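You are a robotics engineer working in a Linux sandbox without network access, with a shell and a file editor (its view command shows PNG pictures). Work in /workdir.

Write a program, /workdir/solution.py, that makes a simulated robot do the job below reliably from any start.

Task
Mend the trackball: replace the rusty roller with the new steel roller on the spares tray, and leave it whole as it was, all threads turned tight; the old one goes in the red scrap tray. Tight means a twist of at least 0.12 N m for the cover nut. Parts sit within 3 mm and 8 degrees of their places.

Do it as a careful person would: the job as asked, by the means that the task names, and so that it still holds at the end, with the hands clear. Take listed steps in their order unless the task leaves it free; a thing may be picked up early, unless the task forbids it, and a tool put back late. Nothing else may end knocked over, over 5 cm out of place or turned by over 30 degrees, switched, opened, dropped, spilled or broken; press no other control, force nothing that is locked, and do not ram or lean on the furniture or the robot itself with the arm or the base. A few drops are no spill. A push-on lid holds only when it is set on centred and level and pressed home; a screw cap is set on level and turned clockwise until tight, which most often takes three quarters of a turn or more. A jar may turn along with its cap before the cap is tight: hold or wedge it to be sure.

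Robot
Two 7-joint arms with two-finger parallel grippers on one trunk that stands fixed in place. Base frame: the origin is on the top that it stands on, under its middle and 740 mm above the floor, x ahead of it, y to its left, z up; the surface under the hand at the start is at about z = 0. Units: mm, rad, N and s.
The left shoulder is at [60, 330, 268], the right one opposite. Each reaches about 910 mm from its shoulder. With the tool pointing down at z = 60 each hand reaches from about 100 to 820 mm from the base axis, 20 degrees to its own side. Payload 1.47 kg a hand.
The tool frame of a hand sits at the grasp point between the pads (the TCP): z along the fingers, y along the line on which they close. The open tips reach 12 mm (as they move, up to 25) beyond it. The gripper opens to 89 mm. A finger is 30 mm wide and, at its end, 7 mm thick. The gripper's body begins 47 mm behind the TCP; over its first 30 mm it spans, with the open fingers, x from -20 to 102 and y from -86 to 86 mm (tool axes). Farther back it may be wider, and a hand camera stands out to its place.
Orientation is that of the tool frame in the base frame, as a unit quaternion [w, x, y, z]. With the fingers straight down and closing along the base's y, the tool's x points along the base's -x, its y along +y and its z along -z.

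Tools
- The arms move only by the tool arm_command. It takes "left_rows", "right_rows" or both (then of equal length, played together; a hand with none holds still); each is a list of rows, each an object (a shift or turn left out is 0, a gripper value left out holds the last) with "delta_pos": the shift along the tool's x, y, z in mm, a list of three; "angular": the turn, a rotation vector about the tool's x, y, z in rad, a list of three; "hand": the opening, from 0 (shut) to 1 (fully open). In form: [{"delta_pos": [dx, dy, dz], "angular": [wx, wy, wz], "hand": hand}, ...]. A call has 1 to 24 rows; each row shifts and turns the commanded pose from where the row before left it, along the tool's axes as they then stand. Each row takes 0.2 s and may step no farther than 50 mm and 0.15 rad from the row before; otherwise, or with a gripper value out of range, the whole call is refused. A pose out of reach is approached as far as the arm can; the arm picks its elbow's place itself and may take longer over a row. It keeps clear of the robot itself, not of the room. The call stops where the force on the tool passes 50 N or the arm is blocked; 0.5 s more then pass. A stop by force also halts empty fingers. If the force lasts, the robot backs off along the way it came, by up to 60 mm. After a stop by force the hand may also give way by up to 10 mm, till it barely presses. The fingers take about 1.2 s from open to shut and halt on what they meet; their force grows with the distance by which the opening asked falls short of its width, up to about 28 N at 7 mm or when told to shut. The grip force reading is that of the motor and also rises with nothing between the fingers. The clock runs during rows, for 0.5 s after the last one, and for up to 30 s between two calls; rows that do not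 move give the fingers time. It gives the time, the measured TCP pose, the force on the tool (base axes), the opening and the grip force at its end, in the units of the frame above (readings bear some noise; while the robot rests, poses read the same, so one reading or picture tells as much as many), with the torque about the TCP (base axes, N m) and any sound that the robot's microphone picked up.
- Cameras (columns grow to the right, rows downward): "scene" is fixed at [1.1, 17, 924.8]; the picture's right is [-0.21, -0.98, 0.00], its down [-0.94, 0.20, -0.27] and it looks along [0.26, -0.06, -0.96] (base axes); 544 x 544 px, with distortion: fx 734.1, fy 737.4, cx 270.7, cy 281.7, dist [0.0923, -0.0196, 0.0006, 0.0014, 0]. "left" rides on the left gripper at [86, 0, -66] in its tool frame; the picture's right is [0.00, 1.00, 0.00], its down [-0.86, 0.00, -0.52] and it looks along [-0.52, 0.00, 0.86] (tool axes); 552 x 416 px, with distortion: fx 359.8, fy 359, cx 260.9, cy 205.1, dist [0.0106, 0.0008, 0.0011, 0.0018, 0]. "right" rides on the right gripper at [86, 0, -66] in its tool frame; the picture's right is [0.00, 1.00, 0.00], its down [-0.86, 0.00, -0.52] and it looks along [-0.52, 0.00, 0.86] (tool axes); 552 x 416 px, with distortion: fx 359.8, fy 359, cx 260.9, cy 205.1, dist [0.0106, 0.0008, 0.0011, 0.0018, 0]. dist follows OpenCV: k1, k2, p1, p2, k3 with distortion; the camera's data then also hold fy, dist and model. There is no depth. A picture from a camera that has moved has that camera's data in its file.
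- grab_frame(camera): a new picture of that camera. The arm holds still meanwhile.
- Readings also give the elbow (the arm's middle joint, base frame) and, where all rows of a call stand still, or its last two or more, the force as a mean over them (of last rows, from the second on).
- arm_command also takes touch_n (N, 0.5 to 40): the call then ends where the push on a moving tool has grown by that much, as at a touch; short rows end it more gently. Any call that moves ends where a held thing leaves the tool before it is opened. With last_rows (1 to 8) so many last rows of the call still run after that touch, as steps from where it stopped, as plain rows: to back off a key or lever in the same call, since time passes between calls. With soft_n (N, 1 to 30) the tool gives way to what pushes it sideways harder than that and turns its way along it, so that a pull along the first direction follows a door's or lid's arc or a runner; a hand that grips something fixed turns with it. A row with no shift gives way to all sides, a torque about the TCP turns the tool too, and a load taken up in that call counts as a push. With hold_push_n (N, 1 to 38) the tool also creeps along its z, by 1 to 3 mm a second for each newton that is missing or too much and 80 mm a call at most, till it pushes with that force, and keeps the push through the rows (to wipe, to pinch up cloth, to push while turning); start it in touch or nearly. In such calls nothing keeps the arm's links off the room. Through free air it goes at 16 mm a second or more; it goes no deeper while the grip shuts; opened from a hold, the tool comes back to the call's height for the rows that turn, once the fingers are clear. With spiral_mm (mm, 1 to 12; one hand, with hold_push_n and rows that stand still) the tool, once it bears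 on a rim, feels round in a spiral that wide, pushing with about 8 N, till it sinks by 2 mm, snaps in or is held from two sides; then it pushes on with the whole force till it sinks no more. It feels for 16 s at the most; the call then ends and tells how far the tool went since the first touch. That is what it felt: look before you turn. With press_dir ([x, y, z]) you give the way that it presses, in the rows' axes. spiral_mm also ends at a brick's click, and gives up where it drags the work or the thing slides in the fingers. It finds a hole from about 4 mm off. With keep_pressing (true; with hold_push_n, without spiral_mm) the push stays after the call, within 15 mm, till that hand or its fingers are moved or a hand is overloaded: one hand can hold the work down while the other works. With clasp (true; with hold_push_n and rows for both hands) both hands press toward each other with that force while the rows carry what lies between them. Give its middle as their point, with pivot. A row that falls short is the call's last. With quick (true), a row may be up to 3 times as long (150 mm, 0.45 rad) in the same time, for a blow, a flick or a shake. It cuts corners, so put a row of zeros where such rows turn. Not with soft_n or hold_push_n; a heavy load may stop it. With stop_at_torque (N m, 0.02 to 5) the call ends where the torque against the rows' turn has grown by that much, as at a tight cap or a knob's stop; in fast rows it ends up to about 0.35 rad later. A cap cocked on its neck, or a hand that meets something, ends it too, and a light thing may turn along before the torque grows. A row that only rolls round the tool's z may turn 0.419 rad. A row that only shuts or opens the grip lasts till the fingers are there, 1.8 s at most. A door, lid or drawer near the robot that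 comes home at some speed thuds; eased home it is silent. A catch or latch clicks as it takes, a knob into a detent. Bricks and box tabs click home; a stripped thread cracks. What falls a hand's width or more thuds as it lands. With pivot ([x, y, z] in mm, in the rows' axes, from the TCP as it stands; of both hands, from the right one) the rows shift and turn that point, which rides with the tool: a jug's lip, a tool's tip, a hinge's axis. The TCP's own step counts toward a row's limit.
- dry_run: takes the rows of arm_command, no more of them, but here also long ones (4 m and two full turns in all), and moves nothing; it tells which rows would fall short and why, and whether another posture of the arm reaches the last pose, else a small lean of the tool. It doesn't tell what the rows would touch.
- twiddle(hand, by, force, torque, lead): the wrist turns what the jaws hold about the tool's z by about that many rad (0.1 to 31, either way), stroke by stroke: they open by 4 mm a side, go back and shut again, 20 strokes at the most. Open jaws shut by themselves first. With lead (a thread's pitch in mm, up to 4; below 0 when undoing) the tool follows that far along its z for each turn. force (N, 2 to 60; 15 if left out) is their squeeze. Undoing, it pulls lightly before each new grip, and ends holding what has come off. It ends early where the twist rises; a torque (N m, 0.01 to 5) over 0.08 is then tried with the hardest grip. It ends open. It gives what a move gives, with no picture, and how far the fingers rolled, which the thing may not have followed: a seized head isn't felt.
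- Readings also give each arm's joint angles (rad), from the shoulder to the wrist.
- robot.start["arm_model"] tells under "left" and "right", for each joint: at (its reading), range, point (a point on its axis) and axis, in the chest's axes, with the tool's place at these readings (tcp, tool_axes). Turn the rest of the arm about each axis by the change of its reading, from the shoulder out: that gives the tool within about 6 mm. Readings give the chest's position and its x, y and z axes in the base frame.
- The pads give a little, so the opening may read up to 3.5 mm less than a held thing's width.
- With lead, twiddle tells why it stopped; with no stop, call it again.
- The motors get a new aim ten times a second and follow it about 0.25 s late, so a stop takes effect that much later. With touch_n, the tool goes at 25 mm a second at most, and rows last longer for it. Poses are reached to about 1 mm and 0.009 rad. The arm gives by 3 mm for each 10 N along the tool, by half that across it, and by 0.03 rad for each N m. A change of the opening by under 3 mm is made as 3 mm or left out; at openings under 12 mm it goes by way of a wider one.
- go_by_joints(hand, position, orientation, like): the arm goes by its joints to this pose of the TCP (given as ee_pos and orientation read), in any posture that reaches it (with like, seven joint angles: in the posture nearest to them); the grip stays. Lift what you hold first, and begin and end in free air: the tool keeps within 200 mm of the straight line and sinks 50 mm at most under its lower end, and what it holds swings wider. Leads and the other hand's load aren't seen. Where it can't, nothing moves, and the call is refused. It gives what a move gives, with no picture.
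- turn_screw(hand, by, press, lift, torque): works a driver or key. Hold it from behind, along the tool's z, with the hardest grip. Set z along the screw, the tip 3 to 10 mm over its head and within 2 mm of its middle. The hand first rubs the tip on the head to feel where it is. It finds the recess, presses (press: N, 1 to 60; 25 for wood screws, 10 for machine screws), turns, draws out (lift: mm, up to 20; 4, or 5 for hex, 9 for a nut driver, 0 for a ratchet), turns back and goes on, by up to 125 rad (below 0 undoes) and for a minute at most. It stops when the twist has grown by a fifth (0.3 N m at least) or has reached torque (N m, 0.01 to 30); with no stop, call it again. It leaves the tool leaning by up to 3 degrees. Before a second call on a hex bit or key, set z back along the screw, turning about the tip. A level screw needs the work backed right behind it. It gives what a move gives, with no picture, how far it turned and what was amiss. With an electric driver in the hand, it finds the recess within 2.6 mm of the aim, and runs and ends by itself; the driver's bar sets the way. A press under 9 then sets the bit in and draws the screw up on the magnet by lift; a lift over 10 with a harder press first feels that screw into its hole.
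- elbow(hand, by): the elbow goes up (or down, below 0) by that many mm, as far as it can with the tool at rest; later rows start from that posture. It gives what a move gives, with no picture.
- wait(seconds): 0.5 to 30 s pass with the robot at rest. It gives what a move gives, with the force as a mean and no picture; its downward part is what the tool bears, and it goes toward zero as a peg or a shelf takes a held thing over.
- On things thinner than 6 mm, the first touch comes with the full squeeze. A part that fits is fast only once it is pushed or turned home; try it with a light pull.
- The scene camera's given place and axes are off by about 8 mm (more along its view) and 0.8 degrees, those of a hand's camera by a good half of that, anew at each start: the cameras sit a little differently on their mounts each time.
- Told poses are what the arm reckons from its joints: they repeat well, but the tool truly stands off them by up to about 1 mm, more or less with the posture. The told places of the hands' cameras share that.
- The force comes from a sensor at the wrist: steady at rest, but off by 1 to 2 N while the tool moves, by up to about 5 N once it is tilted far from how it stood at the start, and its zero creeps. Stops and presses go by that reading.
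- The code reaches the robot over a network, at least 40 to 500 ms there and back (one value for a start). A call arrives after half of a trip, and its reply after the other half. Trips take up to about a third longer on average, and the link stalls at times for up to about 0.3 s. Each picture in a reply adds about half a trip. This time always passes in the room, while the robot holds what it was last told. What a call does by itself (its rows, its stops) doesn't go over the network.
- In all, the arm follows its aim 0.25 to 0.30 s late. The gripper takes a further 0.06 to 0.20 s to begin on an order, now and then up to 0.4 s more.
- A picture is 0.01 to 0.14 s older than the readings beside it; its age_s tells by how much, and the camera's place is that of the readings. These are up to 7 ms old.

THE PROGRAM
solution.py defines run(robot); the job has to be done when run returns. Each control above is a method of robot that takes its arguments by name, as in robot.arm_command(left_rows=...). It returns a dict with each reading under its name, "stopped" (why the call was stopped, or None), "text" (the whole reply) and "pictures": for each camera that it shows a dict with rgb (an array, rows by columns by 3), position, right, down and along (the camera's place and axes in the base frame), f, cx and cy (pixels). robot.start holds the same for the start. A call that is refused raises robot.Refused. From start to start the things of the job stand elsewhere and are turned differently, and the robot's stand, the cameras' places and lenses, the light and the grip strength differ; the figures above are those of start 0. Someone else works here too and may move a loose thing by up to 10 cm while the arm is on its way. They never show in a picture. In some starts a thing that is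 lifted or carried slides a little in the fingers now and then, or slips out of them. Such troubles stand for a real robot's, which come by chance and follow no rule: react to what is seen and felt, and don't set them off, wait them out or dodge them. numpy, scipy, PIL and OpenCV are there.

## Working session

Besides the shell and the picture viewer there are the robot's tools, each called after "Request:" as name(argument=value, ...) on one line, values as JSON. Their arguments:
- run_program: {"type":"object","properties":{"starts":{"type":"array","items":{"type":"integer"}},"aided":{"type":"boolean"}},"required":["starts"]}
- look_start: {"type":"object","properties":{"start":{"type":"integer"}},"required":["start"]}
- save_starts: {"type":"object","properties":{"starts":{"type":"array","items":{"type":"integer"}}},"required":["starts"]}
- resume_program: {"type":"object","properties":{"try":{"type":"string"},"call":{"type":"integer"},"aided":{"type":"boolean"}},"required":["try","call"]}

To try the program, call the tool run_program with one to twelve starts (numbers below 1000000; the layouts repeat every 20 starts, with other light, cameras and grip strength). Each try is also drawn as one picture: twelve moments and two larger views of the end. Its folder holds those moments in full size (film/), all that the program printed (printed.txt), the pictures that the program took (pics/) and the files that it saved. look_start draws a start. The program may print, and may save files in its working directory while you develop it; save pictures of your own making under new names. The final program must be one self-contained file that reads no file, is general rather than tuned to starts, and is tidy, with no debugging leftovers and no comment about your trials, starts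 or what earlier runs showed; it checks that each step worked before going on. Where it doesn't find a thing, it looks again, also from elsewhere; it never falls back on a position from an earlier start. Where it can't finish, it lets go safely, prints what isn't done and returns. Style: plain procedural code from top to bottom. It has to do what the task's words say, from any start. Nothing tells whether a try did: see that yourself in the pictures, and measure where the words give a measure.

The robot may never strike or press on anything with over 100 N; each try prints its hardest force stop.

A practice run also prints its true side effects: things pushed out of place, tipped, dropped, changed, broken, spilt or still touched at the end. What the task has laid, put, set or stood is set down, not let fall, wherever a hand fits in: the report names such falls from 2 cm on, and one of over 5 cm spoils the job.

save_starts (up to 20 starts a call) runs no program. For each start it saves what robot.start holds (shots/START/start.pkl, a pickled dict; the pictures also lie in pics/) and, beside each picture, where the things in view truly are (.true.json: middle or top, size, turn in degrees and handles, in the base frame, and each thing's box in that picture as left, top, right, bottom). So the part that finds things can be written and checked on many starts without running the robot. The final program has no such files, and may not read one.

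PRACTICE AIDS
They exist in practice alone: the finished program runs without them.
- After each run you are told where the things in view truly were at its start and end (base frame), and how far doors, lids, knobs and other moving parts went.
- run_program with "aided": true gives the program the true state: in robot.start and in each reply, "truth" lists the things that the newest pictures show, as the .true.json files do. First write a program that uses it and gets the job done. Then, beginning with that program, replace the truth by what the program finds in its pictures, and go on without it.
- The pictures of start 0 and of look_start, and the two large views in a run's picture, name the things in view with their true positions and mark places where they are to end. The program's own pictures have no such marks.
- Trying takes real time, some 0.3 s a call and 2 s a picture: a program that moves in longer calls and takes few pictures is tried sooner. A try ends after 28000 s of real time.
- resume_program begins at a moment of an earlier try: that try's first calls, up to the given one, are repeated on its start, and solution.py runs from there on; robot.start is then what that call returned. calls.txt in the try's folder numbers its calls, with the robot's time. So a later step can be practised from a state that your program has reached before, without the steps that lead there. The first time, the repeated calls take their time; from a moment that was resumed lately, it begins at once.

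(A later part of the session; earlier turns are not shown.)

Request:
run_program(starts=[0,6,8,14,17,12,11,4], aided=true)

```text
start 0: the program ran to its end; ended at 14 s after 14 calls; force stops 0; side effects: none; picture: runs/008_start0/film.png
truly, at the start (base frame, mm): trackball case middle [248.0, -97.0, 22.0], turned -106.0 degrees; steel roller middle [100.0, -177.0, 8.0], turned 139.0 degrees; ball middle [248.0, -97.0, 41.0], turned -106.0 degrees; trackball cover middle [248.0, -97.0, 46.0], turned -106.0 degrees; cover nut middle [266.0, -32.0, 44.0], turned -106.0 degrees; cover nut middle [230.0, -163.0, 44.0], turned -106.0 degrees; red scrap tray top [323.0, 87.0, 4.0], turned 86.0 degrees; scrap tray middle [323.0, 87.0, 12.0], turned -94.0 degrees; leaflet middle [506.0, -133.0, 133.0], turned -84.0 degrees; spares tray middle [224.0, -320.0, 8.0], turned -84.0 degrees
truly, at the end (base frame, mm): trackball case middle [248.0, -97.0, 22.0], turned -106.0 degrees; steel roller middle [100.0, -177.0, 8.0], turned 139.0 degrees; ball middle [248.0, -97.0, 41.0], turned -106.0 degrees; trackball cover middle [248.0, -97.0, 46.0], turned -106.0 degrees; cover nut middle [266.0, -32.0, 44.0], turned -106.0 degrees; cover nut middle [230.0, -163.0, 44.0], turned -106.0 degrees; red scrap tray top [323.0, 87.0, 4.0], turned 86.0 degrees; spares tray middle [224.0, -320.0, 8.0], turned -84.0 degrees; leaflet middle [506.0, -133.0, 133.0], turned -84.0 degrees; scrap tray middle [323.0, 87.0, 12.0], turned -94.0 degrees
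by_joints left [ 0.   -0.5   0.    1.8   0.    1.84 -2.5 ] -> [0.037, -0.503, -0.024, 1.801, -0.01, 1.838, -2.489] [351.1, 330.3, 470.3] [-35.0, 334.8, 550.1] 1.8 None
by_joints right [ 0.7  -0.4   0.    2.2   0.    1.34  0.  ] -> [0.675, -0.4, 0.023, 2.199, 0.005, 1.34, -0.009] [336.6, -96.9, 309.1] [8.0, -369.9, 557.9] 5.3 None
move right [266. -32. 150.] -> [265.5 -32.2 150. ] rot err [-0.001  0.002 -0.001] F [-0.1, -0.2, -0.1] gap 29.1 0.0 t 7.1 None []
     q [0.796, -0.255, 0.168, 2.543, 0.059, 0.853, -0.045] elbow [37.0, -341.0, 564.8] turn [3.84, -3.142]
move right [266. -32.  80.] -> [266.3 -31.6  80.2] rot err [-0.004  0.003 -0.003] F [-0.2, 0.1, -0.1] gap 29.1 0.1 t 8.3 None []
     q [0.782, -0.084, 0.185, 2.616, 0.033, 0.609, -0.024] elbow [72.1, -304.0, 563.9] turn [3.142, -2.967]
  + every row is in reach
  - every row is in reach
move right [266. -32. 150.] -> [266.3 -32.5 150. ] rot err [ 0.001 -0.002 -0.001] F [0.0, 0.2, -0.3] gap 29.1 0.1 t 9.4 None []
     q [0.784, -0.258, 0.18, 2.546, 0.061, 0.848, -0.047] elbow [36.0, -340.9, 565.0] turn [3.84, -3.142]
move right [ 230. -163.  150.] -> [ 230.5 -162.6  150.6] rot err [ 0.003 -0.001  0.003] F [0.0, 0.0, 0.0] gap 29.1 0.1 t 11.6 None []
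     q [0.731, -0.782, 0.049, 2.911, 0.04, 1.011, -0.035] elbow [-68.0, -441.1, 512.9] turn [4.014, -4.189]
move right [ 230. -163.   80.] -> [ 229.9 -162.8   80.4] rot err [0.002 0.001 0.003] F [0.0, 0.1, 0.0] gap 29.1 0.0 t 12.6 None []
     q [0.731, -0.576, 0.063, 3.026, 0.052, 0.689, -0.037] elbow [-28.1, -405.0, 542.0] turn [3.491, -3.84]
  + every row is in reach
  - every row is in reach
move right [ 230. -163.  150.] -> [ 229.8 -163.3  149.5] rot err [-0.004  0.    -0.005] F [-0.5, 0.3, 0.4] gap 29.1 0.0 t 13.8 None []
     q [0.723, -0.784, 0.051, 2.915, 0.049, 1.011, -0.038] elbow [-69.0, -439.9, 512.0] turn [4.014, -4.189]

start 6: the program ran to its end; ended at 16 s after 14 calls; force stops 0; side effects: none; picture: runs/008_start6/film.png
truly, at the start (base frame, mm): trackball case middle [161.0, -51.0, 22.0], turned -65.0 degrees; steel roller middle [356.0, -107.0, 8.0], turned 156.0 degrees; ball middle [161.0, -51.0, 41.0], turned -65.0 degrees; trackball cover middle [161.0, -51.0, 46.0], turned -65.0 degrees; cover nut middle [133.0, 11.0, 44.0], turned -65.0 degrees; cover nut middle [190.0, -113.0, 44.0], turned -65.0 degrees; red scrap tray top [380.0, 104.0, 4.0], turned 94.0 degrees; scrap tray middle [380.0, 104.0, 12.0], turned -86.0 degrees; leaflet middle [558.0, -105.0, 133.0], turned -95.0 degrees; spares tray middle [292.0, -363.0, 8.0], turned -60.0 degrees
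truly, at the end (base frame, mm): trackball case middle [161.0, -51.0, 22.0], turned -65.0 degrees; steel roller middle [356.0, -107.0, 8.0], turned 156.0 degrees; ball middle [161.0, -51.0, 41.0], turned -65.0 degrees; trackball cover middle [161.0, -51.0, 46.0], turned -65.0 degrees; cover nut middle [133.0, 11.0, 44.0], turned -65.0 degrees; cover nut middle [190.0, -113.0, 44.0], turned -65.0 degrees; red scrap tray top [380.0, 104.0, 4.0], turned 94.0 degrees; spares tray middle [292.0, -363.0, 8.0], turned -60.0 degrees; scrap tray middle [380.0, 104.0, 12.0], turned -86.0 degrees; leaflet middle [558.0, -105.0, 133.0], turned -95.0 degrees
by_joints left [ 0.   -0.5   0.    1.8   0.    1.84 -2.5 ] -> [0.033, -0.501, -0.023, 1.799, -0.009, 1.84, -2.485] [351.5, 330.4, 470.2] [-34.9, 334.1, 550.0] 1.6 None
by_joints right [ 0.7  -0.4   0.    2.2   0.    1.34  0.  ] -> [0.707, -0.4, -0.007, 2.197, 0.0, 1.34, 0.002] [337.1, -96.7, 309.6] [10.1, -373.1, 557.8] 5.3 None
move right [133.  11. 150.] -> [132.3   9.5 148.5] rot err [0.006 0.002 0.003] F [-0.1, -0.2, -0.1] gap 29.6 0.0 t 8.4 None []
     q [0.93, -0.328, 0.429, 2.588, 0.173, 0.866, 0.435] elbow [12.8, -356.1, 561.1] turn [3.316, -3.665]
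move right [133.  11.  80.] -> [133.5  11.5  80.5] rot err [ 0.001 -0.002  0.003] F [0.0, -0.5, -0.2] gap 29.6 0.0 t 9.5 None []
     q [0.895, -0.143, 0.476, 2.665, 0.113, 0.604, 0.487] elbow [44.1, -311.0, 565.1] turn [2.618, -3.665]
  + every row is in reach
  - every row is in reach
move right [133.  11. 150.] -> [132.8  11.1 149.6] rot err [-0.003  0.001 -0.006] F [-0.3, -0.4, -0.2] gap 29.6 0.1 t 11.2 None []
     q [0.916, -0.33, 0.438, 2.587, 0.187, 0.864, 0.431] elbow [12.2, -356.0, 560.9] turn [3.316, -3.665]
move right [ 190. -113.  150.] -> [ 190.2 -112.9  150.2] rot err [0.    0.    0.003] F [0.4, 0.2, -0.5] gap 29.6 0.1 t 13.0 None []
     q [0.845, -0.714, 0.194, 2.869, 0.152, 0.984, 0.119] elbow [-48.9, -438.1, 523.1] turn [3.84, -4.363]
move right [ 190. -113.   80.] -> [ 190.4 -113.6   80.3] rot err [0.001 0.003 0.003] F [-0.4, 0.3, -0.1] gap 29.6 0.1 t 14.2 None []
     q [0.843, -0.506, 0.232, 2.976, 0.178, 0.672, 0.117] elbow [-13.9, -395.0, 548.9] turn [3.491, -4.014]
  + every row is in reach
  - every row is in reach
move right [ 190. -113.  150.] -> [ 189.6 -113.3  149.8] rot err [-0.    -0.004 -0.004] F [0.0, -0.2, -0.4] gap 29.6 0.1 t 15.8 None []
     q [0.864, -0.721, 0.178, 2.876, 0.14, 0.977, 0.138] elbow [-48.0, -442.2, 522.0] turn [3.84, -4.363]

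start 8: the program ran to its end; ended at 15 s after 14 calls; force stops 0; side effects: none; picture: runs/008_start8/film.png
truly, at the start (base frame, mm): trackball case middle [155.0, -106.0, 22.0], turned -77.0 degrees; steel roller middle [366.0, -159.0, 8.0], turned -35.0 degrees; ball middle [155.0, -106.0, 41.0], turned -77.0 degrees; trackball cover middle [155.0, -106.0, 46.0], turned -77.0 degrees; cover nut middle [139.0, -40.0, 44.0], turned -77.0 degrees; cover nut middle [170.0, -172.0, 44.0], turned -77.0 degrees; red scrap tray top [368.0, 79.0, 4.0], turned 83.0 degrees; leaflet middle [539.0, -145.0, 133.0], turned -92.0 degrees; spares tray middle [269.0, -369.0, 8.0], turned -82.0 degrees; scrap tray middle [368.0, 79.0, 12.0], turned -97.0 degrees
truly, at the end (base frame, mm): trackball case middle [155.0, -106.0, 22.0], turned -77.0 degrees; steel roller middle [366.0, -159.0, 8.0], turned -35.0 degrees; ball middle [155.0, -106.0, 41.0], turned -77.0 degrees; trackball cover middle [155.0, -106.0, 46.0], turned -77.0 degrees; cover nut middle [139.0, -40.0, 44.0], turned -77.0 degrees; cover nut middle [170.0, -172.0, 44.0], turned -77.0 degrees; red scrap tray top [368.0, 79.0, 4.0], turned 83.0 degrees; spares tray middle [269.0, -369.0, 8.0], turned -82.0 degrees; scrap tray middle [368.0, 79.0, 12.0], turned -97.0 degrees; leaflet middle [539.0, -145.0, 133.0], turned -92.0 degrees
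by_joints left [ 0.   -0.5   0.    1.8   0.    1.84 -2.5 ] -> [0.04, -0.504, -0.026, 1.805, -0.012, 1.838, -2.485] [350.2, 331.2, 469.8] [-36.1, 335.1, 550.1] 1.6 None
by_joints right [ 0.7  -0.4   0.    2.2   0.    1.34  0.  ] -> [0.728, -0.396, -0.021, 2.197, -0.01, 1.342, 0.009] [336.8, -96.5, 309.1] [12.0, -374.0, 558.9] 5.3 None
move right [139. -40. 150.] -> [138.2 -39.6 150. ] rot err [-0.002 -0.005 -0.001] F [0.0, 0.1, 0.1] gap 29.2 0.0 t 8.0 None []
     q [0.96, -0.518, 0.353, 2.735, 0.216, 0.904, 0.351] elbow [-14.0, -402.9, 547.0] turn [3.491, -4.538]
move right [139. -40.  80.] -> [139.4 -40.4  80.6] rot err [ 0.002  0.005 -0.001] F [-0.1, 0.0, -0.1] gap 29.2 0.0 t 9.1 None []
     q [0.934, -0.316, 0.407, 2.82, 0.211, 0.628, 0.365] elbow [17.0, -353.9, 562.1] turn [3.316, -3.665]
  + every row is in reach
  - every row is in reach
move right [139. -40. 150.] -> [139.2 -39.5 150.4] rot err [-0.001 -0.007 -0.001] F [0.2, 0.3, 0.4] gap 29.2 0.1 t 10.5 None []
     q [0.949, -0.522, 0.36, 2.735, 0.223, 0.906, 0.344] elbow [-14.9, -404.0, 546.0] turn [3.491, -4.538]
move right [ 170. -172.  150.] -> [ 170.7 -172.8  149.2] rot err [-0.006  0.004  0.   ] F [0.2, -0.2, 0.2] gap 29.2 0.0 t 12.1 None []
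     q [0.852, -1.054, 0.106, 3.023, 0.106, 1.176, 0.079] elbow [-95.1, -499.0, 458.0] turn [2.967, -4.363]
move right [ 170. -172.   80.] -> [ 169.8 -171.9   80.5] rot err [0.006 0.002 0.   ] F [0.0, 0.3, 0.1] gap 29.2 0.0 t 13.3 None []
     q [0.757, -0.894, 0.339, 3.159, 0.335, 0.88, -0.031] elbow [-95.0, -452.9, 489.9] turn [0.349, -3.142]
  + right hand would fall short: row 1, 23 (row 1: the arm would meet the robot's body; short by 11.0 mm and 0.0 rad; another posture of the arm reaches the last pose)
  - right hand would fall short: row 1 (row 1: the arm would meet the robot's body; short by 11.0 mm and 0.0 rad; another posture of the arm reaches the last pose)
move right [ 170. -172.  150.] -> [ 170.2 -173.   149.9] rot err [ 0.003 -0.003  0.   ] F [0.2, 0.0, -0.1] gap 29.2 0.1 t 14.8 None []
     q [0.712, -1.091, 0.267, 3.021, 0.251, 1.204, -0.038] elbow [-128.1, -474.1, 448.0] turn [2.793, -4.363]

start 14: the program ran to its end; ended at 17 s after 14 calls; force stops 0; side effects: none; picture: runs/008_start14/film.png
truly, at the start (base frame, mm): trackball case middle [156.0, -109.0, 22.0], turned -60.0 degrees; steel roller middle [331.0, -125.0, 8.0], turned -10.0 degrees; ball middle [156.0, -109.0, 41.0], turned -60.0 degrees; trackball cover middle [156.0, -109.0, 46.0], turned -60.0 degrees; cover nut middle [122.0, -50.0, 44.0], turned -60.0 degrees; cover nut middle [190.0, -167.0, 44.0], turned -60.0 degrees; red scrap tray top [343.0, 73.0, 4.0], turned 76.0 degrees; leaflet middle [535.0, -152.0, 133.0], turned -92.0 degrees; spares tray middle [295.0, -365.0, 8.0], turned -94.0 degrees; scrap tray middle [343.0, 73.0, 12.0], turned -104.0 degrees
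truly, at the end (base frame, mm): trackball case middle [156.0, -109.0, 22.0], turned -60.0 degrees; steel roller middle [331.0, -125.0, 8.0], turned -10.0 degrees; ball middle [156.0, -109.0, 41.0], turned -60.0 degrees; trackball cover middle [156.0, -109.0, 46.0], turned -60.0 degrees; cover nut middle [122.0, -50.0, 44.0], turned -60.0 degrees; cover nut middle [190.0, -167.0, 44.0], turned -60.0 degrees; red scrap tray top [343.0, 73.0, 4.0], turned 76.0 degrees; spares tray middle [295.0, -365.0, 8.0], turned -94.0 degrees; scrap tray middle [343.0, 73.0, 12.0], turned -104.0 degrees; leaflet middle [535.0, -152.0, 133.0], turned -92.0 degrees
by_joints left [ 0.   -0.5   0.    1.8   0.    1.84 -2.5 ] -> [0.037, -0.499, -0.023, 1.799, -0.01, 1.841, -2.487] [351.2, 330.6, 470.3] [-34.0, 335.0, 550.0] 1.9 None
by_joints right [ 0.7  -0.4   0.    2.2   0.    1.34  0.  ] -> [0.686, -0.4, 0.01, 2.199, 0.005, 1.339, -0.007] [336.9, -96.7, 309.4] [9.2, -371.0, 557.9] 6.0 None
move right [122. -50. 150.] -> [122.1 -50.  149.2] rot err [ 0.005  0.004 -0.004] F [-0.2, 0.0, 0.0] gap 28.8 0.0 t 8.8 None []
     q [0.949, -0.581, 0.41, 2.766, 0.271, 0.941, 0.353] elbow [-27.0, -416.0, 539.2] turn [3.316, -4.538]
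move right [122. -50.  80.] -> [122.4 -49.5  80.1] rot err [-0.004 -0.006  0.002] F [0.3, 0.1, 0.2] gap 28.8 0.1 t 10.3 None []
     q [0.934, -0.384, 0.475, 2.869, 0.293, 0.632, 0.354] elbow [1.0, -369.0, 557.3] turn [3.316, -4.363]
  + every row is in reach
  - every row is in reach
move right [122. -50. 150.] -> [122.1 -50.1 150.2] rot err [-0.    -0.004  0.   ] F [0.2, -0.4, 0.0] gap 28.8 0.1 t 11.9 None []
     q [0.969, -0.59, 0.389, 2.773, 0.264, 0.935, 0.356] elbow [-26.1, -420.1, 538.9] turn [3.316, -4.538]
move right [ 190. -167.  150.] -> [ 189.7 -167.1  150.3] rot err [0.001 0.003 0.   ] F [0.1, 0.7, 0.2] gap 28.8 0.1 t 13.7 None []
     q [0.806, -0.956, 0.099, 2.985, 0.089, 1.114, 0.037] elbow [-89.0, -477.0, 480.1] turn [3.316, -4.189]
move right [ 190. -167.   80.] -> [ 190.1 -166.9   80. ] rot err [0.004 0.006 0.   ] F [0.2, -0.1, -0.5] gap 28.8 0.1 t 14.8 None []
     q [0.815, -0.749, 0.127, 3.115, 0.119, 0.78, 0.037] elbow [-55.1, -443.1, 518.0] turn [2.094, -4.014]
  + every row is in reach
  - every row is in reach
move right [ 190. -167.  150.] -> [ 189.7 -167.5  150.3] rot err [-0.004 -0.002  0.   ] F [-0.3, 0.0, 0.2] gap 28.8 0.1 t 16.5 None []
     q [0.799, -0.963, 0.101, 2.988, 0.096, 1.115, 0.028] elbow [-91.0, -478.0, 478.0] turn [3.316, -4.189]

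start 17: the program ran to its end; ended at 18 s after 14 calls; force stops 0; side effects: none; picture: runs/008_start17/film.png
truly, at the start (base frame, mm): trackball case middle [193.0, -116.0, 22.0], turned -123.0 degrees; steel roller middle [331.0, -195.0, 8.0], turned -174.0 degrees; ball middle [193.0, -116.0, 41.0], turned -123.0 degrees; trackball cover middle [193.0, -116.0, 46.0], turned -123.0 degrees; cover nut middle [230.0, -59.0, 44.0], turned -123.0 degrees; cover nut middle [156.0, -173.0, 44.0], turned -123.0 degrees; red scrap tray top [382.0, 46.0, 4.0], turned 107.0 degrees; leaflet middle [571.0, -137.0, 133.0], turned -91.0 degrees; scrap tray middle [382.0, 46.0, 12.0], turned -73.0 degrees; spares tray middle [306.0, -354.0, 8.0], turned -88.0 degrees
truly, at the end (base frame, mm): trackball case middle [193.0, -116.0, 22.0], turned -123.0 degrees; steel roller middle [331.0, -195.0, 8.0], turned -174.0 degrees; ball middle [193.0, -116.0, 41.0], turned -123.0 degrees; trackball cover middle [193.0, -116.0, 46.0], turned -123.0 degrees; cover nut middle [230.0, -59.0, 44.0], turned -123.0 degrees; cover nut middle [156.0, -173.0, 44.0], turned -123.0 degrees; red scrap tray top [382.0, 46.0, 4.0], turned 107.0 degrees; spares tray middle [306.0, -354.0, 8.0], turned -88.0 degrees; scrap tray middle [382.0, 46.0, 12.0], turned -73.0 degrees; leaflet middle [571.0, -137.0, 133.0], turned -91.0 degrees
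by_joints left [ 0.   -0.5   0.    1.8   0.    1.84 -2.5 ] -> [0.04, -0.503, -0.028, 1.801, -0.009, 1.838, -2.485] [350.9, 330.4, 470.3] [-35.1, 335.0, 549.9] 1.7 None
by_joints right [ 0.7  -0.4   0.    2.2   0.    1.34  0.  ] -> [0.688, -0.4, 0.012, 2.199, 0.003, 1.339, -0.002] [336.7, -96.4, 309.4] [9.0, -371.2, 558.0] 5.7 None
move right [230. -59. 150.] -> [229.6 -59.8 150.2] rot err [ 0.002 -0.004  0.   ] F [-0.1, -0.1, 0.4] gap 29.6 0.2 t 8.7 None []
     q [0.806, -0.422, 0.206, 2.681, 0.106, 0.876, 0.141] elbow [2.1, -375.0, 556.0] turn [3.665, -4.189]
move right [230. -59.  80.] -> [229.7 -58.8  79.5] rot err [-0.005  0.007  0.002] F [0.2, 0.2, 0.7] gap 29.6 0.1 t 10.0 None []
     q [0.792, -0.223, 0.232, 2.759, 0.099, 0.609, 0.148] elbow [40.9, -331.9, 565.0] turn [3.665, -3.316]
  + every row is in reach
  - every row is in reach
move right [230. -59. 150.] -> [229.5 -58.7 150.4] rot err [-0.    -0.004  0.002] F [-0.3, 0.0, 0.8] gap 29.6 0.1 t 12.0 None []
     q [0.798, -0.422, 0.216, 2.681, 0.113, 0.873, 0.136] elbow [0.9, -375.0, 556.0] turn [3.665, -4.189]
move right [ 156. -173.  150.] -> [ 155.7 -172.4  150. ] rot err [ 0.    -0.006 -0.008] F [-0.3, -0.2, -0.2] gap 29.6 0.1 t 13.7 None []
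     q [0.892, -1.131, 0.145, 3.046, 0.138, 1.22, 0.129] elbow [-99.1, -514.1, 440.0] turn [2.618, -4.363]
move right [ 156. -173.   80.] -> [ 156.2 -173.7   80.3] rot err [ 0.002  0.01  -0.001] F [0.1, -0.2, 0.1] gap 29.6 0.1 t 16.1 None []
     q [1.88, -1.559, -1.157, 3.084, -1.15, 1.588, 1.042] elbow [195.2, -594.0, 293.0] turn [2.443, -4.189]
  + right hand would fall short: row 17, 18, 19, 20 (row 17: joint 4, 7 at its end (1 is at the shoulder); short by 2.0 mm and 0.052 rad; another posture of the arm reaches the last pose)
  - every row is in reach
move right [ 156. -173.  150.] -> [ 155.8 -173.   150.2] rot err [0.002 0.001 0.   ] F [0.2, -0.1, 0.4] gap 29.6 0.0 t 18.2 None []
     q [2.007, -1.59, -0.838, 2.955, -0.85, 1.716, 1.082] elbow [220.1, -580.1, 297.9] turn [3.316, -4.363]

start 12: the program ran to its end; ended at 18 s after 14 calls; force stops 0; side effects: none; picture: runs/008_start12/film.png
truly, at the start (base frame, mm): trackball case middle [188.0, 103.0, 22.0], turned -134.0 degrees; steel roller middle [243.0, -68.0, 8.0], turned -11.0 degrees; ball middle [188.0, 103.0, 41.0], turned -134.0 degrees; trackball cover middle [188.0, 103.0, 46.0], turned -134.0 degrees; cover nut middle [235.0, 152.0, 44.0], turned -134.0 degrees; cover nut middle [140.0, 54.0, 44.0], turned -134.0 degrees; red scrap tray top [365.0, 181.0, 4.0], turned 89.0 degrees; leaflet middle [535.0, 10.0, 133.0], turned -89.0 degrees; scrap tray middle [365.0, 181.0, 12.0], turned -91.0 degrees
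truly, at the end (base frame, mm): trackball case middle [188.0, 103.0, 22.0], turned -134.0 degrees; steel roller middle [243.0, -68.0, 8.0], turned -11.0 degrees; ball middle [188.0, 103.0, 41.0], turned -134.0 degrees; trackball cover middle [188.0, 103.0, 46.0], turned -134.0 degrees; cover nut middle [235.0, 152.0, 44.0], turned -134.0 degrees; cover nut middle [140.0, 54.0, 44.0], turned -134.0 degrees; red scrap tray top [365.0, 181.0, 4.0], turned 89.0 degrees; scrap tray middle [365.0, 181.0, 12.0], turned -91.0 degrees; spares tray middle [252.0, -280.0, 8.0], turned -84.0 degrees; leaflet middle [535.0, 10.0, 133.0], turned -89.0 degrees
by_joints left [ 0.   -0.5   0.    1.8   0.    1.84  2.5 ] -> [0.002, -0.504, -0.002, 1.803, 0.0, 1.836, 2.499] [351.0, 330.1, 470.3] [-36.0, 329.9, 550.0] 1.7 None
by_joints right [ 0.7  -0.4   0.    2.2   0.    1.34  0.  ] -> [0.682, -0.4, 0.016, 2.199, 0.003, 1.34, -0.003] [337.1, -96.8, 309.1] [8.9, -371.1, 558.1] 5.3 None
move right [235. 152. 150.] -> [235.5 151.7 151.5] rot err [-0.006 -0.002 -0.002] F [-0.1, 0.0, -0.2] gap 29.6 0.1 t 9.2 None []
     q [0.922, 0.234, 0.316, 1.991, -0.08, 0.927, 0.056] elbow [117.1, -227.0, 541.8] turn [3.142, -3.665]
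move right [235. 152.  80.] -> [233.7 152.6  79.9] rot err [0.006 0.002 0.   ] F [-0.1, -0.2, 0.0] gap 29.6 0.1 t 11.1 None []
     q [0.944, 0.36, 0.295, 2.053, -0.157, 0.752, 0.115] elbow [135.0, -199.9, 524.9] turn [3.142, -3.665]
  + every row is in reach
  - every row is in reach
move right [235. 152. 150.] -> [234.9 151.7 149.9] rot err [0. 0. 0.] F [0.8, 0.2, -0.2] gap 29.6 0.1 t 12.9 None []
     q [0.915, 0.237, 0.326, 1.993, -0.094, 0.925, 0.068] elbow [118.1, -226.9, 540.8] turn [3.142, -3.665]
move right [140.  54. 150.] -> [140.8  53.9 149.6] rot err [ 0.002 -0.004 -0.001] F [0.1, 0.4, 0.1] gap 29.6 0.1 t 14.5 None []
     q [0.969, -0.162, 0.393, 2.445, 0.079, 0.846, 0.52] elbow [44.0, -318.0, 565.0] turn [2.618, -3.665]
move right [140.  54.  80.] -> [139.   54.2  80.2] rot err [-0.003  0.007  0.   ] F [0.1, 0.0, 0.0] gap 29.6 0.1 t 15.8 None []
     q [0.953, 0.009, 0.412, 2.512, 0.005, 0.625, 0.574] elbow [72.1, -277.1, 561.0] turn [2.443, -3.491]
  + every row is in reach
  - every row is in reach
move right [140.  54. 150.] -> [140.4  53.3 149.5] rot err [-0.004 -0.002  0.   ] F [-0.4, -0.2, -0.5] gap 29.6 0.2 t 17.6 None []
     q [0.953, -0.166, 0.405, 2.449, 0.091, 0.845, 0.508] elbow [42.8, -319.1, 565.0] turn [2.618, -3.665]

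start 11: the program ran to its end; ended at 17 s after 14 calls; force stops 0; side effects: none; picture: runs/008_start11/film.png
truly, at the start (base frame, mm): trackball case middle [191.0, 77.0, 22.0], turned -34.0 degrees; steel roller middle [238.0, -107.0, 8.0], turned -137.0 degrees; ball middle [191.0, 77.0, 41.0], turned -34.0 degrees; trackball cover middle [191.0, 77.0, 46.0], turned -34.0 degrees; cover nut middle [135.0, 115.0, 44.0], turned -34.0 degrees; cover nut middle [247.0, 38.0, 44.0], turned -34.0 degrees; red scrap tray top [373.0, 175.0, 4.0], turned 88.0 degrees; leaflet middle [552.0, -22.0, 133.0], turned -94.0 degrees; scrap tray middle [373.0, 175.0, 12.0], turned -92.0 degrees; spares tray middle [265.0, -284.0, 8.0], turned -94.0 degrees
truly, at the end (base frame, mm): trackball case middle [191.0, 77.0, 22.0], turned -34.0 degrees; steel roller middle [238.0, -107.0, 8.0], turned -137.0 degrees; ball middle [191.0, 77.0, 41.0], turned -34.0 degrees; trackball cover middle [191.0, 77.0, 46.0], turned -34.0 degrees; cover nut middle [135.0, 115.0, 44.0], turned -34.0 degrees; cover nut middle [247.0, 38.0, 44.0], turned -34.0 degrees; red scrap tray top [373.0, 175.0, 4.0], turned 88.0 degrees; scrap tray middle [373.0, 175.0, 12.0], turned -92.0 degrees; leaflet middle [552.0, -22.0, 133.0], turned -94.0 degrees; spares tray middle [265.0, -284.0, 8.0], turned -94.0 degrees
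by_joints left [ 0.   -0.5   0.    1.8   0.    1.84  2.5 ] -> [0.003, -0.499, -0.002, 1.798, 0.0, 1.843, 2.503] [350.4, 329.6, 470.3] [-34.0, 330.1, 550.0] 2.0 None
by_joints right [ 0.7  -0.4   0.    2.2   0.    1.34  0.  ] -> [0.691, -0.4, 0.009, 2.197, 0.002, 1.344, -0.003] [336.4, -96.9, 309.5] [8.9, -370.9, 558.0] 5.7 None
move right [135. 115. 150.] -> [136.3 115.5 150.2] rot err [-0.002 -0.005 -0.004] F [0.0, -0.1, 0.1] gap 30.0 0.0 t 9.4 None []
     q [0.923, 0.042, 0.482, 2.236, -0.03, 0.864, 0.641] elbow [76.0, -268.0, 559.2] turn [2.269, -1.047]
move right [135. 115.  80.] -> [134.8 115.8  81.2] rot err [ 0.003 -0.001 -0.001] F [-0.2, 0.2, -0.1] gap 30.0 0.1 t 10.6 None []
     q [0.939, 0.192, 0.468, 2.297, -0.141, 0.677, 0.726] elbow [101.0, -233.9, 547.0] turn [2.443, -4.363]
  + right hand would fall short: row 22, 23 (row 22: the arm would meet the robot's body; short by 0.0 mm and 0.052 rad; another posture of the arm reaches the last pose)
  - every row is in reach
move right [135. 115. 150.] -> [135.4 114.7 149. ] rot err [-0.006  0.004  0.005] F [0.0, 0.1, 0.3] gap 30.0 0.1 t 12.2 None []
     q [0.909, 0.044, 0.496, 2.236, -0.021, 0.866, 0.625] elbow [77.0, -268.0, 559.1] turn [2.443, -1.047]
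move right [247.  38. 150.] -> [245.6  38.2 151.1] rot err [0.006 0.    0.003] F [-0.2, -0.1, 0.2] gap 30.0 0.1 t 14.5 None []
     q [0.756, -0.091, 0.346, 2.372, 0.033, 0.857, 0.291] elbow [64.0, -301.0, 564.0] turn [2.793, -3.316]
move right [247.  38.  80.] -> [246.8  38.   79.1] rot err [ 0.001 -0.002 -0.006] F [0.1, -0.3, -0.1] gap 30.0 0.1 t 15.8 None []
     q [0.747, 0.072, 0.353, 2.443, -0.045, 0.63, 0.358] elbow [99.0, -269.0, 557.2] turn [2.618, -3.316]
  + every row is in reach
  - every row is in reach
move right [247.  38. 150.] -> [247.4  37.9 150.1] rot err [-0.007 -0.003  0.   ] F [0.1, -0.3, -0.1] gap 30.0 0.1 t 17.2 None []
     q [0.738, -0.091, 0.356, 2.375, 0.051, 0.848, 0.272] elbow [63.9, -301.1, 563.9] turn [2.793, -3.316]

start 4: the program ran to its end; ended at 20 s after 14 calls; force stops 0; side effects: none; picture: runs/008_start4/film.png
truly, at the start (base frame, mm): trackball case middle [171.0, -20.0, 22.0], turned -89.0 degrees; steel roller middle [306.0, 24.0, 8.0], turned -8.0 degrees; ball middle [171.0, -20.0, 41.0], turned -89.0 degrees; trackball cover middle [171.0, -20.0, 46.0], turned -89.0 degrees; cover nut middle [170.0, 48.0, 44.0], turned -89.0 degrees; cover nut middle [172.0, -88.0, 44.0], turned -89.0 degrees; red scrap tray top [347.0, 129.0, 4.0], turned 120.0 degrees; scrap tray middle [347.0, 129.0, 12.0], turned -60.0 degrees; leaflet middle [553.0, -59.0, 133.0], turned -94.0 degrees; spares tray middle [239.0, -323.0, 8.0], turned -91.0 degrees
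truly, at the end (base frame, mm): trackball case middle [171.0, -20.0, 22.0], turned -89.0 degrees; steel roller middle [306.0, 24.0, 8.0], turned -8.0 degrees; ball middle [171.0, -20.0, 41.0], turned -89.0 degrees; trackball cover middle [171.0, -20.0, 46.0], turned -89.0 degrees; cover nut middle [170.0, 48.0, 44.0], turned -89.0 degrees; cover nut middle [172.0, -88.0, 44.0], turned -89.0 degrees; red scrap tray top [347.0, 129.0, 4.0], turned 120.0 degrees; spares tray middle [239.0, -323.0, 8.0], turned -91.0 degrees; scrap tray middle [347.0, 129.0, 12.0], turned -60.0 degrees; leaflet middle [553.0, -59.0, 133.0], turned -94.0 degrees
by_joints left [ 0.   -0.5   0.    1.8   0.    1.84 -2.5 ] -> [0.038, -0.506, -0.024, 1.806, -0.01, 1.836, -2.484] [350.7, 329.9, 469.7] [-35.9, 334.9, 549.8] 1.9 None
by_joints right [ 0.7  -0.4   0.    2.2   0.    1.34  0.  ] -> [0.66, -0.405, 0.033, 2.206, 0.014, 1.335, -0.012] [336.2, -97.2, 309.0] [6.0, -369.9, 558.0] 5.8 None
move right [170.  48. 150.] -> [169.   46.7 148.5] rot err [0.003 0.008 0.   ] F [0.2, 0.4, 0.3] gap 29.2 0.1 t 9.8 None []
     q [0.887, -0.155, 0.398, 2.438, 0.08, 0.855, 0.442] elbow [46.1, -315.0, 565.1] turn [2.618, -3.491]
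move right [170.  48.  80.] -> [171.3  48.8  82. ] rot err [-0.001  0.002  0.   ] F [-0.2, 0.1, 0.6] gap 29.2 0.0 t 11.3 None []
     q [0.869, 0.009, 0.415, 2.505, -0.005, 0.628, 0.503] elbow [76.9, -278.1, 561.0] turn [2.443, -3.491]
  + every row is in reach
  - every row is in reach
move right [170.  48. 150.] -> [169.   47.5 149.4] rot err [-0.003 -0.008  0.   ] F [0.6, 0.1, 0.0] gap 29.2 0.0 t 13.9 None []
     q [0.873, -0.166, 0.412, 2.45, 0.087, 0.838, 0.436] elbow [43.0, -317.1, 565.0] turn [2.618, -3.491]
move right [172. -88. 150.] -> [172.4 -87.5 149.8] rot err [0. 0. 0.] F [-0.2, 0.5, 0.1] gap 29.2 0.1 t 15.9 None []
     q [0.916, -0.648, 0.225, 2.829, 0.166, 0.955, 0.216] elbow [-32.0, -431.1, 533.1] turn [3.665, -4.363]
move right [172. -88.  80.] -> [172.  -89.1  80.3] rot err [0.004 0.006 0.   ] F [0.2, 0.3, -0.4] gap 29.2 0.2 t 17.4 None []
     q [0.909, -0.447, 0.269, 2.934, 0.187, 0.654, 0.218] elbow [-1.1, -385.3, 554.0] turn [3.491, -4.189]
  + every row is in reach
  - every row is in reach
move right [172. -88. 150.] -> [171.8 -88.1 150.5] rot err [-0.    -0.004 -0.001] F [0.1, 0.1, 0.2] gap 29.2 0.0 t 19.9 None []
     q [0.911, -0.661, 0.234, 2.836, 0.175, 0.956, 0.213] elbow [-35.1, -433.1, 531.2] turn [3.665, -4.363]
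```

```bash
cd /workdir; for s in 0 6 8 14 17 12 11 4; do echo == $s; cat $(ls -dt runs/*_start$s | head -1)/printed.txt | sed -e 's/rot err.*gap/gap/' -e 's/row [0-9, ]*(row/(row/' | cut -c1-230; done
```

```text
== 0
by_joints left [ 0.   -0.5   0.    1.8   0.    1.84 -2.5 ] -> [0.037, -0.503, -0.024, 1.801, -0.01, 1.838, -2.489] [351.1, 330.3, 470.3] [-35.0, 334.8, 550.1] 1.8 None
by_joints right [ 0.7  -0.4   0.    2.2   0.    1.34  0.  ] -> [0.675, -0.4, 0.023, 2.199, 0.005, 1.34, -0.009] [336.6, -96.9, 309.1] [8.0, -369.9, 557.9] 5.3 None
move right [266. -32. 150.] -> [265.5 -32.2 150. ] gap 29.1 0.0 t 7.1 None []
     q [0.796, -0.255, 0.168, 2.543, 0.059, 0.853, -0.045] elbow [37.0, -341.0, 564.8] turn [3.84, -3.142]
move right [266. -32.  80.] -> [266.3 -31.6  80.2] gap 29.1 0.1 t 8.3 None []
     q [0.782, -0.084, 0.185, 2.616, 0.033, 0.609, -0.024] elbow [72.1, -304.0, 563.9] turn [3.142, -2.967]
  + every row is in reach
  - every row is in reach
move right [266. -32. 150.] -> [266.3 -32.5 150. ] gap 29.1 0.1 t 9.4 None []
     q [0.784, -0.258, 0.18, 2.546, 0.061, 0.848, -0.047] elbow [36.0, -340.9, 565.0] turn [3.84, -3.142]
move right [ 230. -163.  150.] -> [ 230.5 -162.6  150.6] gap 29.1 0.1 t 11.6 None []
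     q [0.731, -0.782, 0.049, 2.911, 0.04, 1.011, -0.035] elbow [-68.0, -441.1, 512.9] turn [4.014, -4.189]
move right [ 230. -163.   80.] -> [ 229.9 -162.8   80.4] gap 29.1 0.0 t 12.6 None []
     q [0.731, -0.576, 0.063, 3.026, 0.052, 0.689, -0.037] elbow [-28.1, -405.0, 542.0] turn [3.491, -3.84]
  + every row is in reach
  - every row is in reach
move right [ 230. -163.  150.] -> [ 229.8 -163.3  149.5] gap 29.1 0.0 t 13.8 None []
     q [0.723, -0.784, 0.051, 2.915, 0.049, 1.011, -0.038] elbow [-69.0, -439.9, 512.0] turn [4.014, -4.189]
== 6
by_joints left [ 0.   -0.5   0.    1.8   0.    1.84 -2.5 ] -> [0.033, -0.501, -0.023, 1.799, -0.009, 1.84, -2.485] [351.5, 330.4, 470.2] [-34.9, 334.1, 550.0] 1.6 None
by_joints right [ 0.7  -0.4   0.    2.2   0.    1.34  0.  ] -> [0.707, -0.4, -0.007, 2.197, 0.0, 1.34, 0.002] [337.1, -96.7, 309.6] [10.1, -373.1, 557.8] 5.3 None
move right [133.  11. 150.] -> [132.3   9.5 148.5] gap 29.6 0.0 t 8.4 None []
     q [0.93, -0.328, 0.429, 2.588, 0.173, 0.866, 0.435] elbow [12.8, -356.1, 561.1] turn [3.316, -3.665]
move right [133.  11.  80.] -> [133.5  11.5  80.5] gap 29.6 0.0 t 9.5 None []
     q [0.895, -0.143, 0.476, 2.665, 0.113, 0.604, 0.487] elbow [44.1, -311.0, 565.1] turn [2.618, -3.665]
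  + every row is in reach
  - every row is in reach
move right [133.  11. 150.] -> [132.8  11.1 149.6] gap 29.6 0.1 t 11.2 None []
     q [0.916, -0.33, 0.438, 2.587, 0.187, 0.864, 0.431] elbow [12.2, -356.0, 560.9] turn [3.316, -3.665]
move right [ 190. -113.  150.] -> [ 190.2 -112.9  150.2] gap 29.6 0.1 t 13.0 None []
     q [0.845, -0.714, 0.194, 2.869, 0.152, 0.984, 0.119] elbow [-48.9, -438.1, 523.1] turn [3.84, -4.363]
move right [ 190. -113.   80.] -> [ 190.4 -113.6   80.3] gap 29.6 0.1 t 14.2 None []
     q [0.843, -0.506, 0.232, 2.976, 0.178, 0.672, 0.117] elbow [-13.9, -395.0, 548.9] turn [3.491, -4.014]
  + every row is in reach
  - every row is in reach
move right [ 190. -113.  150.] -> [ 189.6 -113.3  149.8] gap 29.6 0.1 t 15.8 None []
     q [0.864, -0.721, 0.178, 2.876, 0.14, 0.977, 0.138] elbow [-48.0, -442.2, 522.0] turn [3.84, -4.363]
== 8
by_joints left [ 0.   -0.5   0.    1.8   0.    1.84 -2.5 ] -> [0.04, -0.504, -0.026, 1.805, -0.012, 1.838, -2.485] [350.2, 331.2, 469.8] [-36.1, 335.1, 550.1] 1.6 None
by_joints right [ 0.7  -0.4   0.    2.2   0.    1.34  0.  ] -> [0.728, -0.396, -0.021, 2.197, -0.01, 1.342, 0.009] [336.8, -96.5, 309.1] [12.0, -374.0, 558.9] 5.3 None
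move right [139. -40. 150.] -> [138.2 -39.6 150. ] gap 29.2 0.0 t 8.0 None []
     q [0.96, -0.518, 0.353, 2.735, 0.216, 0.904, 0.351] elbow [-14.0, -402.9, 547.0] turn [3.491, -4.538]
move right [139. -40.  80.] -> [139.4 -40.4  80.6] gap 29.2 0.0 t 9.1 None []
     q [0.934, -0.316, 0.407, 2.82, 0.211, 0.628, 0.365] elbow [17.0, -353.9, 562.1] turn [3.316, -3.665]
  + every row is in reach
  - every row is in reach
move right [139. -40. 150.] -> [139.2 -39.5 150.4] gap 29.2 0.1 t 10.5 None []
     q [0.949, -0.522, 0.36, 2.735, 0.223, 0.906, 0.344] elbow [-14.9, -404.0, 546.0] turn [3.491, -4.538]
move right [ 170. -172.  150.] -> [ 170.7 -172.8  149.2] gap 29.2 0.0 t 12.1 None []
     q [0.852, -1.054, 0.106, 3.023, 0.106, 1.176, 0.079] elbow [-95.1, -499.0, 458.0] turn [2.967, -4.363]
move right [ 170. -172.   80.] -> [ 169.8 -171.9   80.5] gap 29.2 0.0 t 13.3 None []
     q [0.757, -0.894, 0.339, 3.159, 0.335, 0.88, -0.031] elbow [-95.0, -452.9, 489.9] turn [0.349, -3.142]
  + right hand would fall short: (row 1: the arm would meet the robot's body; short by 11.0 mm and 0.0 rad; another posture of the arm reaches the last pose)
  - right hand would fall short: (row 1: the arm would meet the robot's body; short by 11.0 mm and 0.0 rad; another posture of the arm reaches the last pose)
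move right [ 170. -172.  150.] -> [ 170.2 -173.   149.9] gap 29.2 0.1 t 14.8 None []
     q [0.712, -1.091, 0.267, 3.021, 0.251, 1.204, -0.038] elbow [-128.1, -474.1, 448.0] turn [2.793, -4.363]
== 14
by_joints left [ 0.   -0.5   0.    1.8   0.    1.84 -2.5 ] -> [0.037, -0.499, -0.023, 1.799, -0.01, 1.841, -2.487] [351.2, 330.6, 470.3] [-34.0, 335.0, 550.0] 1.9 None
by_joints right [ 0.7  -0.4   0.    2.2   0.    1.34  0.  ] -> [0.686, -0.4, 0.01, 2.199, 0.005, 1.339, -0.007] [336.9, -96.7, 309.4] [9.2, -371.0, 557.9] 6.0 None
move right [122. -50. 150.] -> [122.1 -50.  149.2] gap 28.8 0.0 t 8.8 None []
     q [0.949, -0.581, 0.41, 2.766, 0.271, 0.941, 0.353] elbow [-27.0, -416.0, 539.2] turn [3.316, -4.538]
move right [122. -50.  80.] -> [122.4 -49.5  80.1] gap 28.8 0.1 t 10.3 None []
     q [0.934, -0.384, 0.475, 2.869, 0.293, 0.632, 0.354] elbow [1.0, -369.0, 557.3] turn [3.316, -4.363]
  + every row is in reach
  - every row is in reach
move right [122. -50. 150.] -> [122.1 -50.1 150.2] gap 28.8 0.1 t 11.9 None []
     q [0.969, -0.59, 0.389, 2.773, 0.264, 0.935, 0.356] elbow [-26.1, -420.1, 538.9] turn [3.316, -4.538]
move right [ 190. -167.  150.] -> [ 189.7 -167.1  150.3] gap 28.8 0.1 t 13.7 None []
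     q [0.806, -0.956, 0.099, 2.985, 0.089, 1.114, 0.037] elbow [-89.0, -477.0, 480.1] turn [3.316, -4.189]
move right [ 190. -167.   80.] -> [ 190.1 -166.9   80. ] gap 28.8 0.1 t 14.8 None []
     q [0.815, -0.749, 0.127, 3.115, 0.119, 0.78, 0.037] elbow [-55.1, -443.1, 518.0] turn [2.094, -4.014]
  + every row is in reach
  - every row is in reach
move right [ 190. -167.  150.] -> [ 189.7 -167.5  150.3] gap 28.8 0.1 t 16.5 None []
     q [0.799, -0.963, 0.101, 2.988, 0.096, 1.115, 0.028] elbow [-91.0, -478.0, 478.0] turn [3.316, -4.189]
== 17
by_joints left [ 0.   -0.5   0.    1.8   0.    1.84 -2.5 ] -> [0.04, -0.503, -0.028, 1.801, -0.009, 1.838, -2.485] [350.9, 330.4, 470.3] [-35.1, 335.0, 549.9] 1.7 None
by_joints right [ 0.7  -0.4   0.    2.2   0.    1.34  0.  ] -> [0.688, -0.4, 0.012, 2.199, 0.003, 1.339, -0.002] [336.7, -96.4, 309.4] [9.0, -371.2, 558.0] 5.7 None
move right [230. -59. 150.] -> [229.6 -59.8 150.2] gap 29.6 0.2 t 8.7 None []
     q [0.806, -0.422, 0.206, 2.681, 0.106, 0.876, 0.141] elbow [2.1, -375.0, 556.0] turn [3.665, -4.189]
move right [230. -59.  80.] -> [229.7 -58.8  79.5] gap 29.6 0.1 t 10.0 None []
     q [0.792, -0.223, 0.232, 2.759, 0.099, 0.609, 0.148] elbow [40.9, -331.9, 565.0] turn [3.665, -3.316]
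  + every row is in reach
  - every row is in reach
move right [230. -59. 150.] -> [229.5 -58.7 150.4] gap 29.6 0.1 t 12.0 None []
     q [0.798, -0.422, 0.216, 2.681, 0.113, 0.873, 0.136] elbow [0.9, -375.0, 556.0] turn [3.665, -4.189]
move right [ 156. -173.  150.] -> [ 155.7 -172.4  150. ] gap 29.6 0.1 t 13.7 None []
     q [0.892, -1.131, 0.145, 3.046, 0.138, 1.22, 0.129] elbow [-99.1, -514.1, 440.0] turn [2.618, -4.363]
move right [ 156. -173.   80.] -> [ 156.2 -173.7   80.3] gap 29.6 0.1 t 16.1 None []
     q [1.88, -1.559, -1.157, 3.084, -1.15, 1.588, 1.042] elbow [195.2, -594.0, 293.0] turn [2.443, -4.189]
  + right hand would fall short: (row 17: joint 4, 7 at its end (1 is at the shoulder); short by 2.0 mm and 0.052 rad; another posture of the arm reaches the last pose)
  - every row is in reach
move right [ 156. -173.  150.] -> [ 155.8 -173.   150.2] gap 29.6 0.0 t 18.2 None []
     q [2.007, -1.59, -0.838, 2.955, -0.85, 1.716, 1.082] elbow [220.1, -580.1, 297.9] turn [3.316, -4.363]
== 12
by_joints left [ 0.   -0.5   0.    1.8   0.    1.84  2.5 ] -> [0.002, -0.504, -0.002, 1.803, 0.0, 1.836, 2.499] [351.0, 330.1, 470.3] [-36.0, 329.9, 550.0] 1.7 None
by_joints right [ 0.7  -0.4   0.    2.2   0.    1.34  0.  ] -> [0.682, -0.4, 0.016, 2.199, 0.003, 1.34, -0.003] [337.1, -96.8, 309.1] [8.9, -371.1, 558.1] 5.3 None
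move right [235. 152. 150.] -> [235.5 151.7 151.5] gap 29.6 0.1 t 9.2 None []
     q [0.922, 0.234, 0.316, 1.991, -0.08, 0.927, 0.056] elbow [117.1, -227.0, 541.8] turn [3.142, -3.665]
move right [235. 152.  80.] -> [233.7 152.6  79.9] gap 29.6 0.1 t 11.1 None []
     q [0.944, 0.36, 0.295, 2.053, -0.157, 0.752, 0.115] elbow [135.0, -199.9, 524.9] turn [3.142, -3.665]
  + every row is in reach
  - every row is in reach
move right [235. 152. 150.] -> [234.9 151.7 149.9] gap 29.6 0.1 t 12.9 None []
     q [0.915, 0.237, 0.326, 1.993, -0.094, 0.925, 0.068] elbow [118.1, -226.9, 540.8] turn [3.142, -3.665]
move right [140.  54. 150.] -> [140.8  53.9 149.6] gap 29.6 0.1 t 14.5 None []
     q [0.969, -0.162, 0.393, 2.445, 0.079, 0.846, 0.52] elbow [44.0, -318.0, 565.0] turn [2.618, -3.665]
move right [140.  54.  80.] -> [139.   54.2  80.2] gap 29.6 0.1 t 15.8 None []
     q [0.953, 0.009, 0.412, 2.512, 0.005, 0.625, 0.574] elbow [72.1, -277.1, 561.0] turn [2.443, -3.491]
  + every row is in reach
  - every row is in reach
move right [140.  54. 150.] -> [140.4  53.3 149.5] gap 29.6 0.2 t 17.6 None []
     q [0.953, -0.166, 0.405, 2.449, 0.091, 0.845, 0.508] elbow [42.8, -319.1, 565.0] turn [2.618, -3.665]
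== 11
by_joints left [ 0.   -0.5   0.    1.8   0.    1.84  2.5 ] -> [0.003, -0.499, -0.002, 1.798, 0.0, 1.843, 2.503] [350.4, 329.6, 470.3] [-34.0, 330.1, 550.0] 2.0 None
by_joints right [ 0.7  -0.4   0.    2.2   0.    1.34  0.  ] -> [0.691, -0.4, 0.009, 2.197, 0.002, 1.344, -0.003] [336.4, -96.9, 309.5] [8.9, -370.9, 558.0] 5.7 None
move right [135. 115. 150.] -> [136.3 115.5 150.2] gap 30.0 0.0 t 9.4 None []
     q [0.923, 0.042, 0.482, 2.236, -0.03, 0.864, 0.641] elbow [76.0, -268.0, 559.2] turn [2.269, -1.047]
move right [135. 115.  80.] -> [134.8 115.8  81.2] gap 30.0 0.1 t 10.6 None []
     q [0.939, 0.192, 0.468, 2.297, -0.141, 0.677, 0.726] elbow [101.0, -233.9, 547.0] turn [2.443, -4.363]
  + right hand would fall short: (row 22: the arm would meet the robot's body; short by 0.0 mm and 0.052 rad; another posture of the arm reaches the last pose)
  - every row is in reach
move right [135. 115. 150.] -> [135.4 114.7 149. ] gap 30.0 0.1 t 12.2 None []
     q [0.909, 0.044, 0.496, 2.236, -0.021, 0.866, 0.625] elbow [77.0, -268.0, 559.1] turn [2.443, -1.047]
move right [247.  38. 150.] -> [245.6  38.2 151.1] gap 30.0 0.1 t 14.5 None []
     q [0.756, -0.091, 0.346, 2.372, 0.033, 0.857, 0.291] elbow [64.0, -301.0, 564.0] turn [2.793, -3.316]
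move right [247.  38.  80.] -> [246.8  38.   79.1] gap 30.0 0.1 t 15.8 None []
     q [0.747, 0.072, 0.353, 2.443, -0.045, 0.63, 0.358] elbow [99.0, -269.0, 557.2] turn [2.618, -3.316]
  + every row is in reach
  - every row is in reach
move right [247.  38. 150.] -> [247.4  37.9 150.1] gap 30.0 0.1 t 17.2 None []
     q [0.738, -0.091, 0.356, 2.375, 0.051, 0.848, 0.272] elbow [63.9, -301.1, 563.9] turn [2.793, -3.316]
== 4
by_joints left [ 0.   -0.5   0.    1.8   0.    1.84 -2.5 ] -> [0.038, -0.506, -0.024, 1.806, -0.01, 1.836, -2.484] [350.7, 329.9, 469.7] [-35.9, 334.9, 549.8] 1.9 None
by_joints right [ 0.7  -0.4   0.    2.2   0.    1.34  0.  ] -> [0.66, -0.405, 0.033, 2.206, 0.014, 1.335, -0.012] [336.2, -97.2, 309.0] [6.0, -369.9, 558.0] 5.8 None
move right [170.  48. 150.] -> [169.   46.7 148.5] gap 29.2 0.1 t 9.8 None []
     q [0.887, -0.155, 0.398, 2.438, 0.08, 0.855, 0.442] elbow [46.1, -315.0, 565.1] turn [2.618, -3.491]
move right [170.  48.  80.] -> [171.3  48.8  82. ] gap 29.2 0.0 t 11.3 None []
     q [0.869, 0.009, 0.415, 2.505, -0.005, 0.628, 0.503] elbow [76.9, -278.1, 561.0] turn [2.443, -3.491]
  + every row is in reach
  - every row is in reach
move right [170.  48. 150.] -> [169.   47.5 149.4] gap 29.2 0.0 t 13.9 None []
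     q [0.873, -0.166, 0.412, 2.45, 0.087, 0.838, 0.436] elbow [43.0, -317.1, 565.0] turn [2.618, -3.491]
move right [172. -88. 150.] -> [172.4 -87.5 149.8] gap 29.2 0.1 t 15.9 None []
     q [0.916, -0.648, 0.225, 2.829, 0.166, 0.955, 0.216] elbow [-32.0, -431.1, 533.1] turn [3.665, -4.363]
move right [172. -88.  80.] -> [172.  -89.1  80.3] gap 29.2 0.2 t 17.4 None []
     q [0.909, -0.447, 0.269, 2.934, 0.187, 0.654, 0.218] elbow [-1.1, -385.3, 554.0] turn [3.491, -4.189]
  + every row is in reach
  - every row is in reach
move right [172. -88. 150.] -> [171.8 -88.1 150.5] gap 29.2 0.0 t 19.9 None []
     q [0.911, -0.661, 0.234, 2.836, 0.175, 0.956, 0.213] elbow [-35.1, -433.1, 531.2] turn [3.665, -4.363]
```

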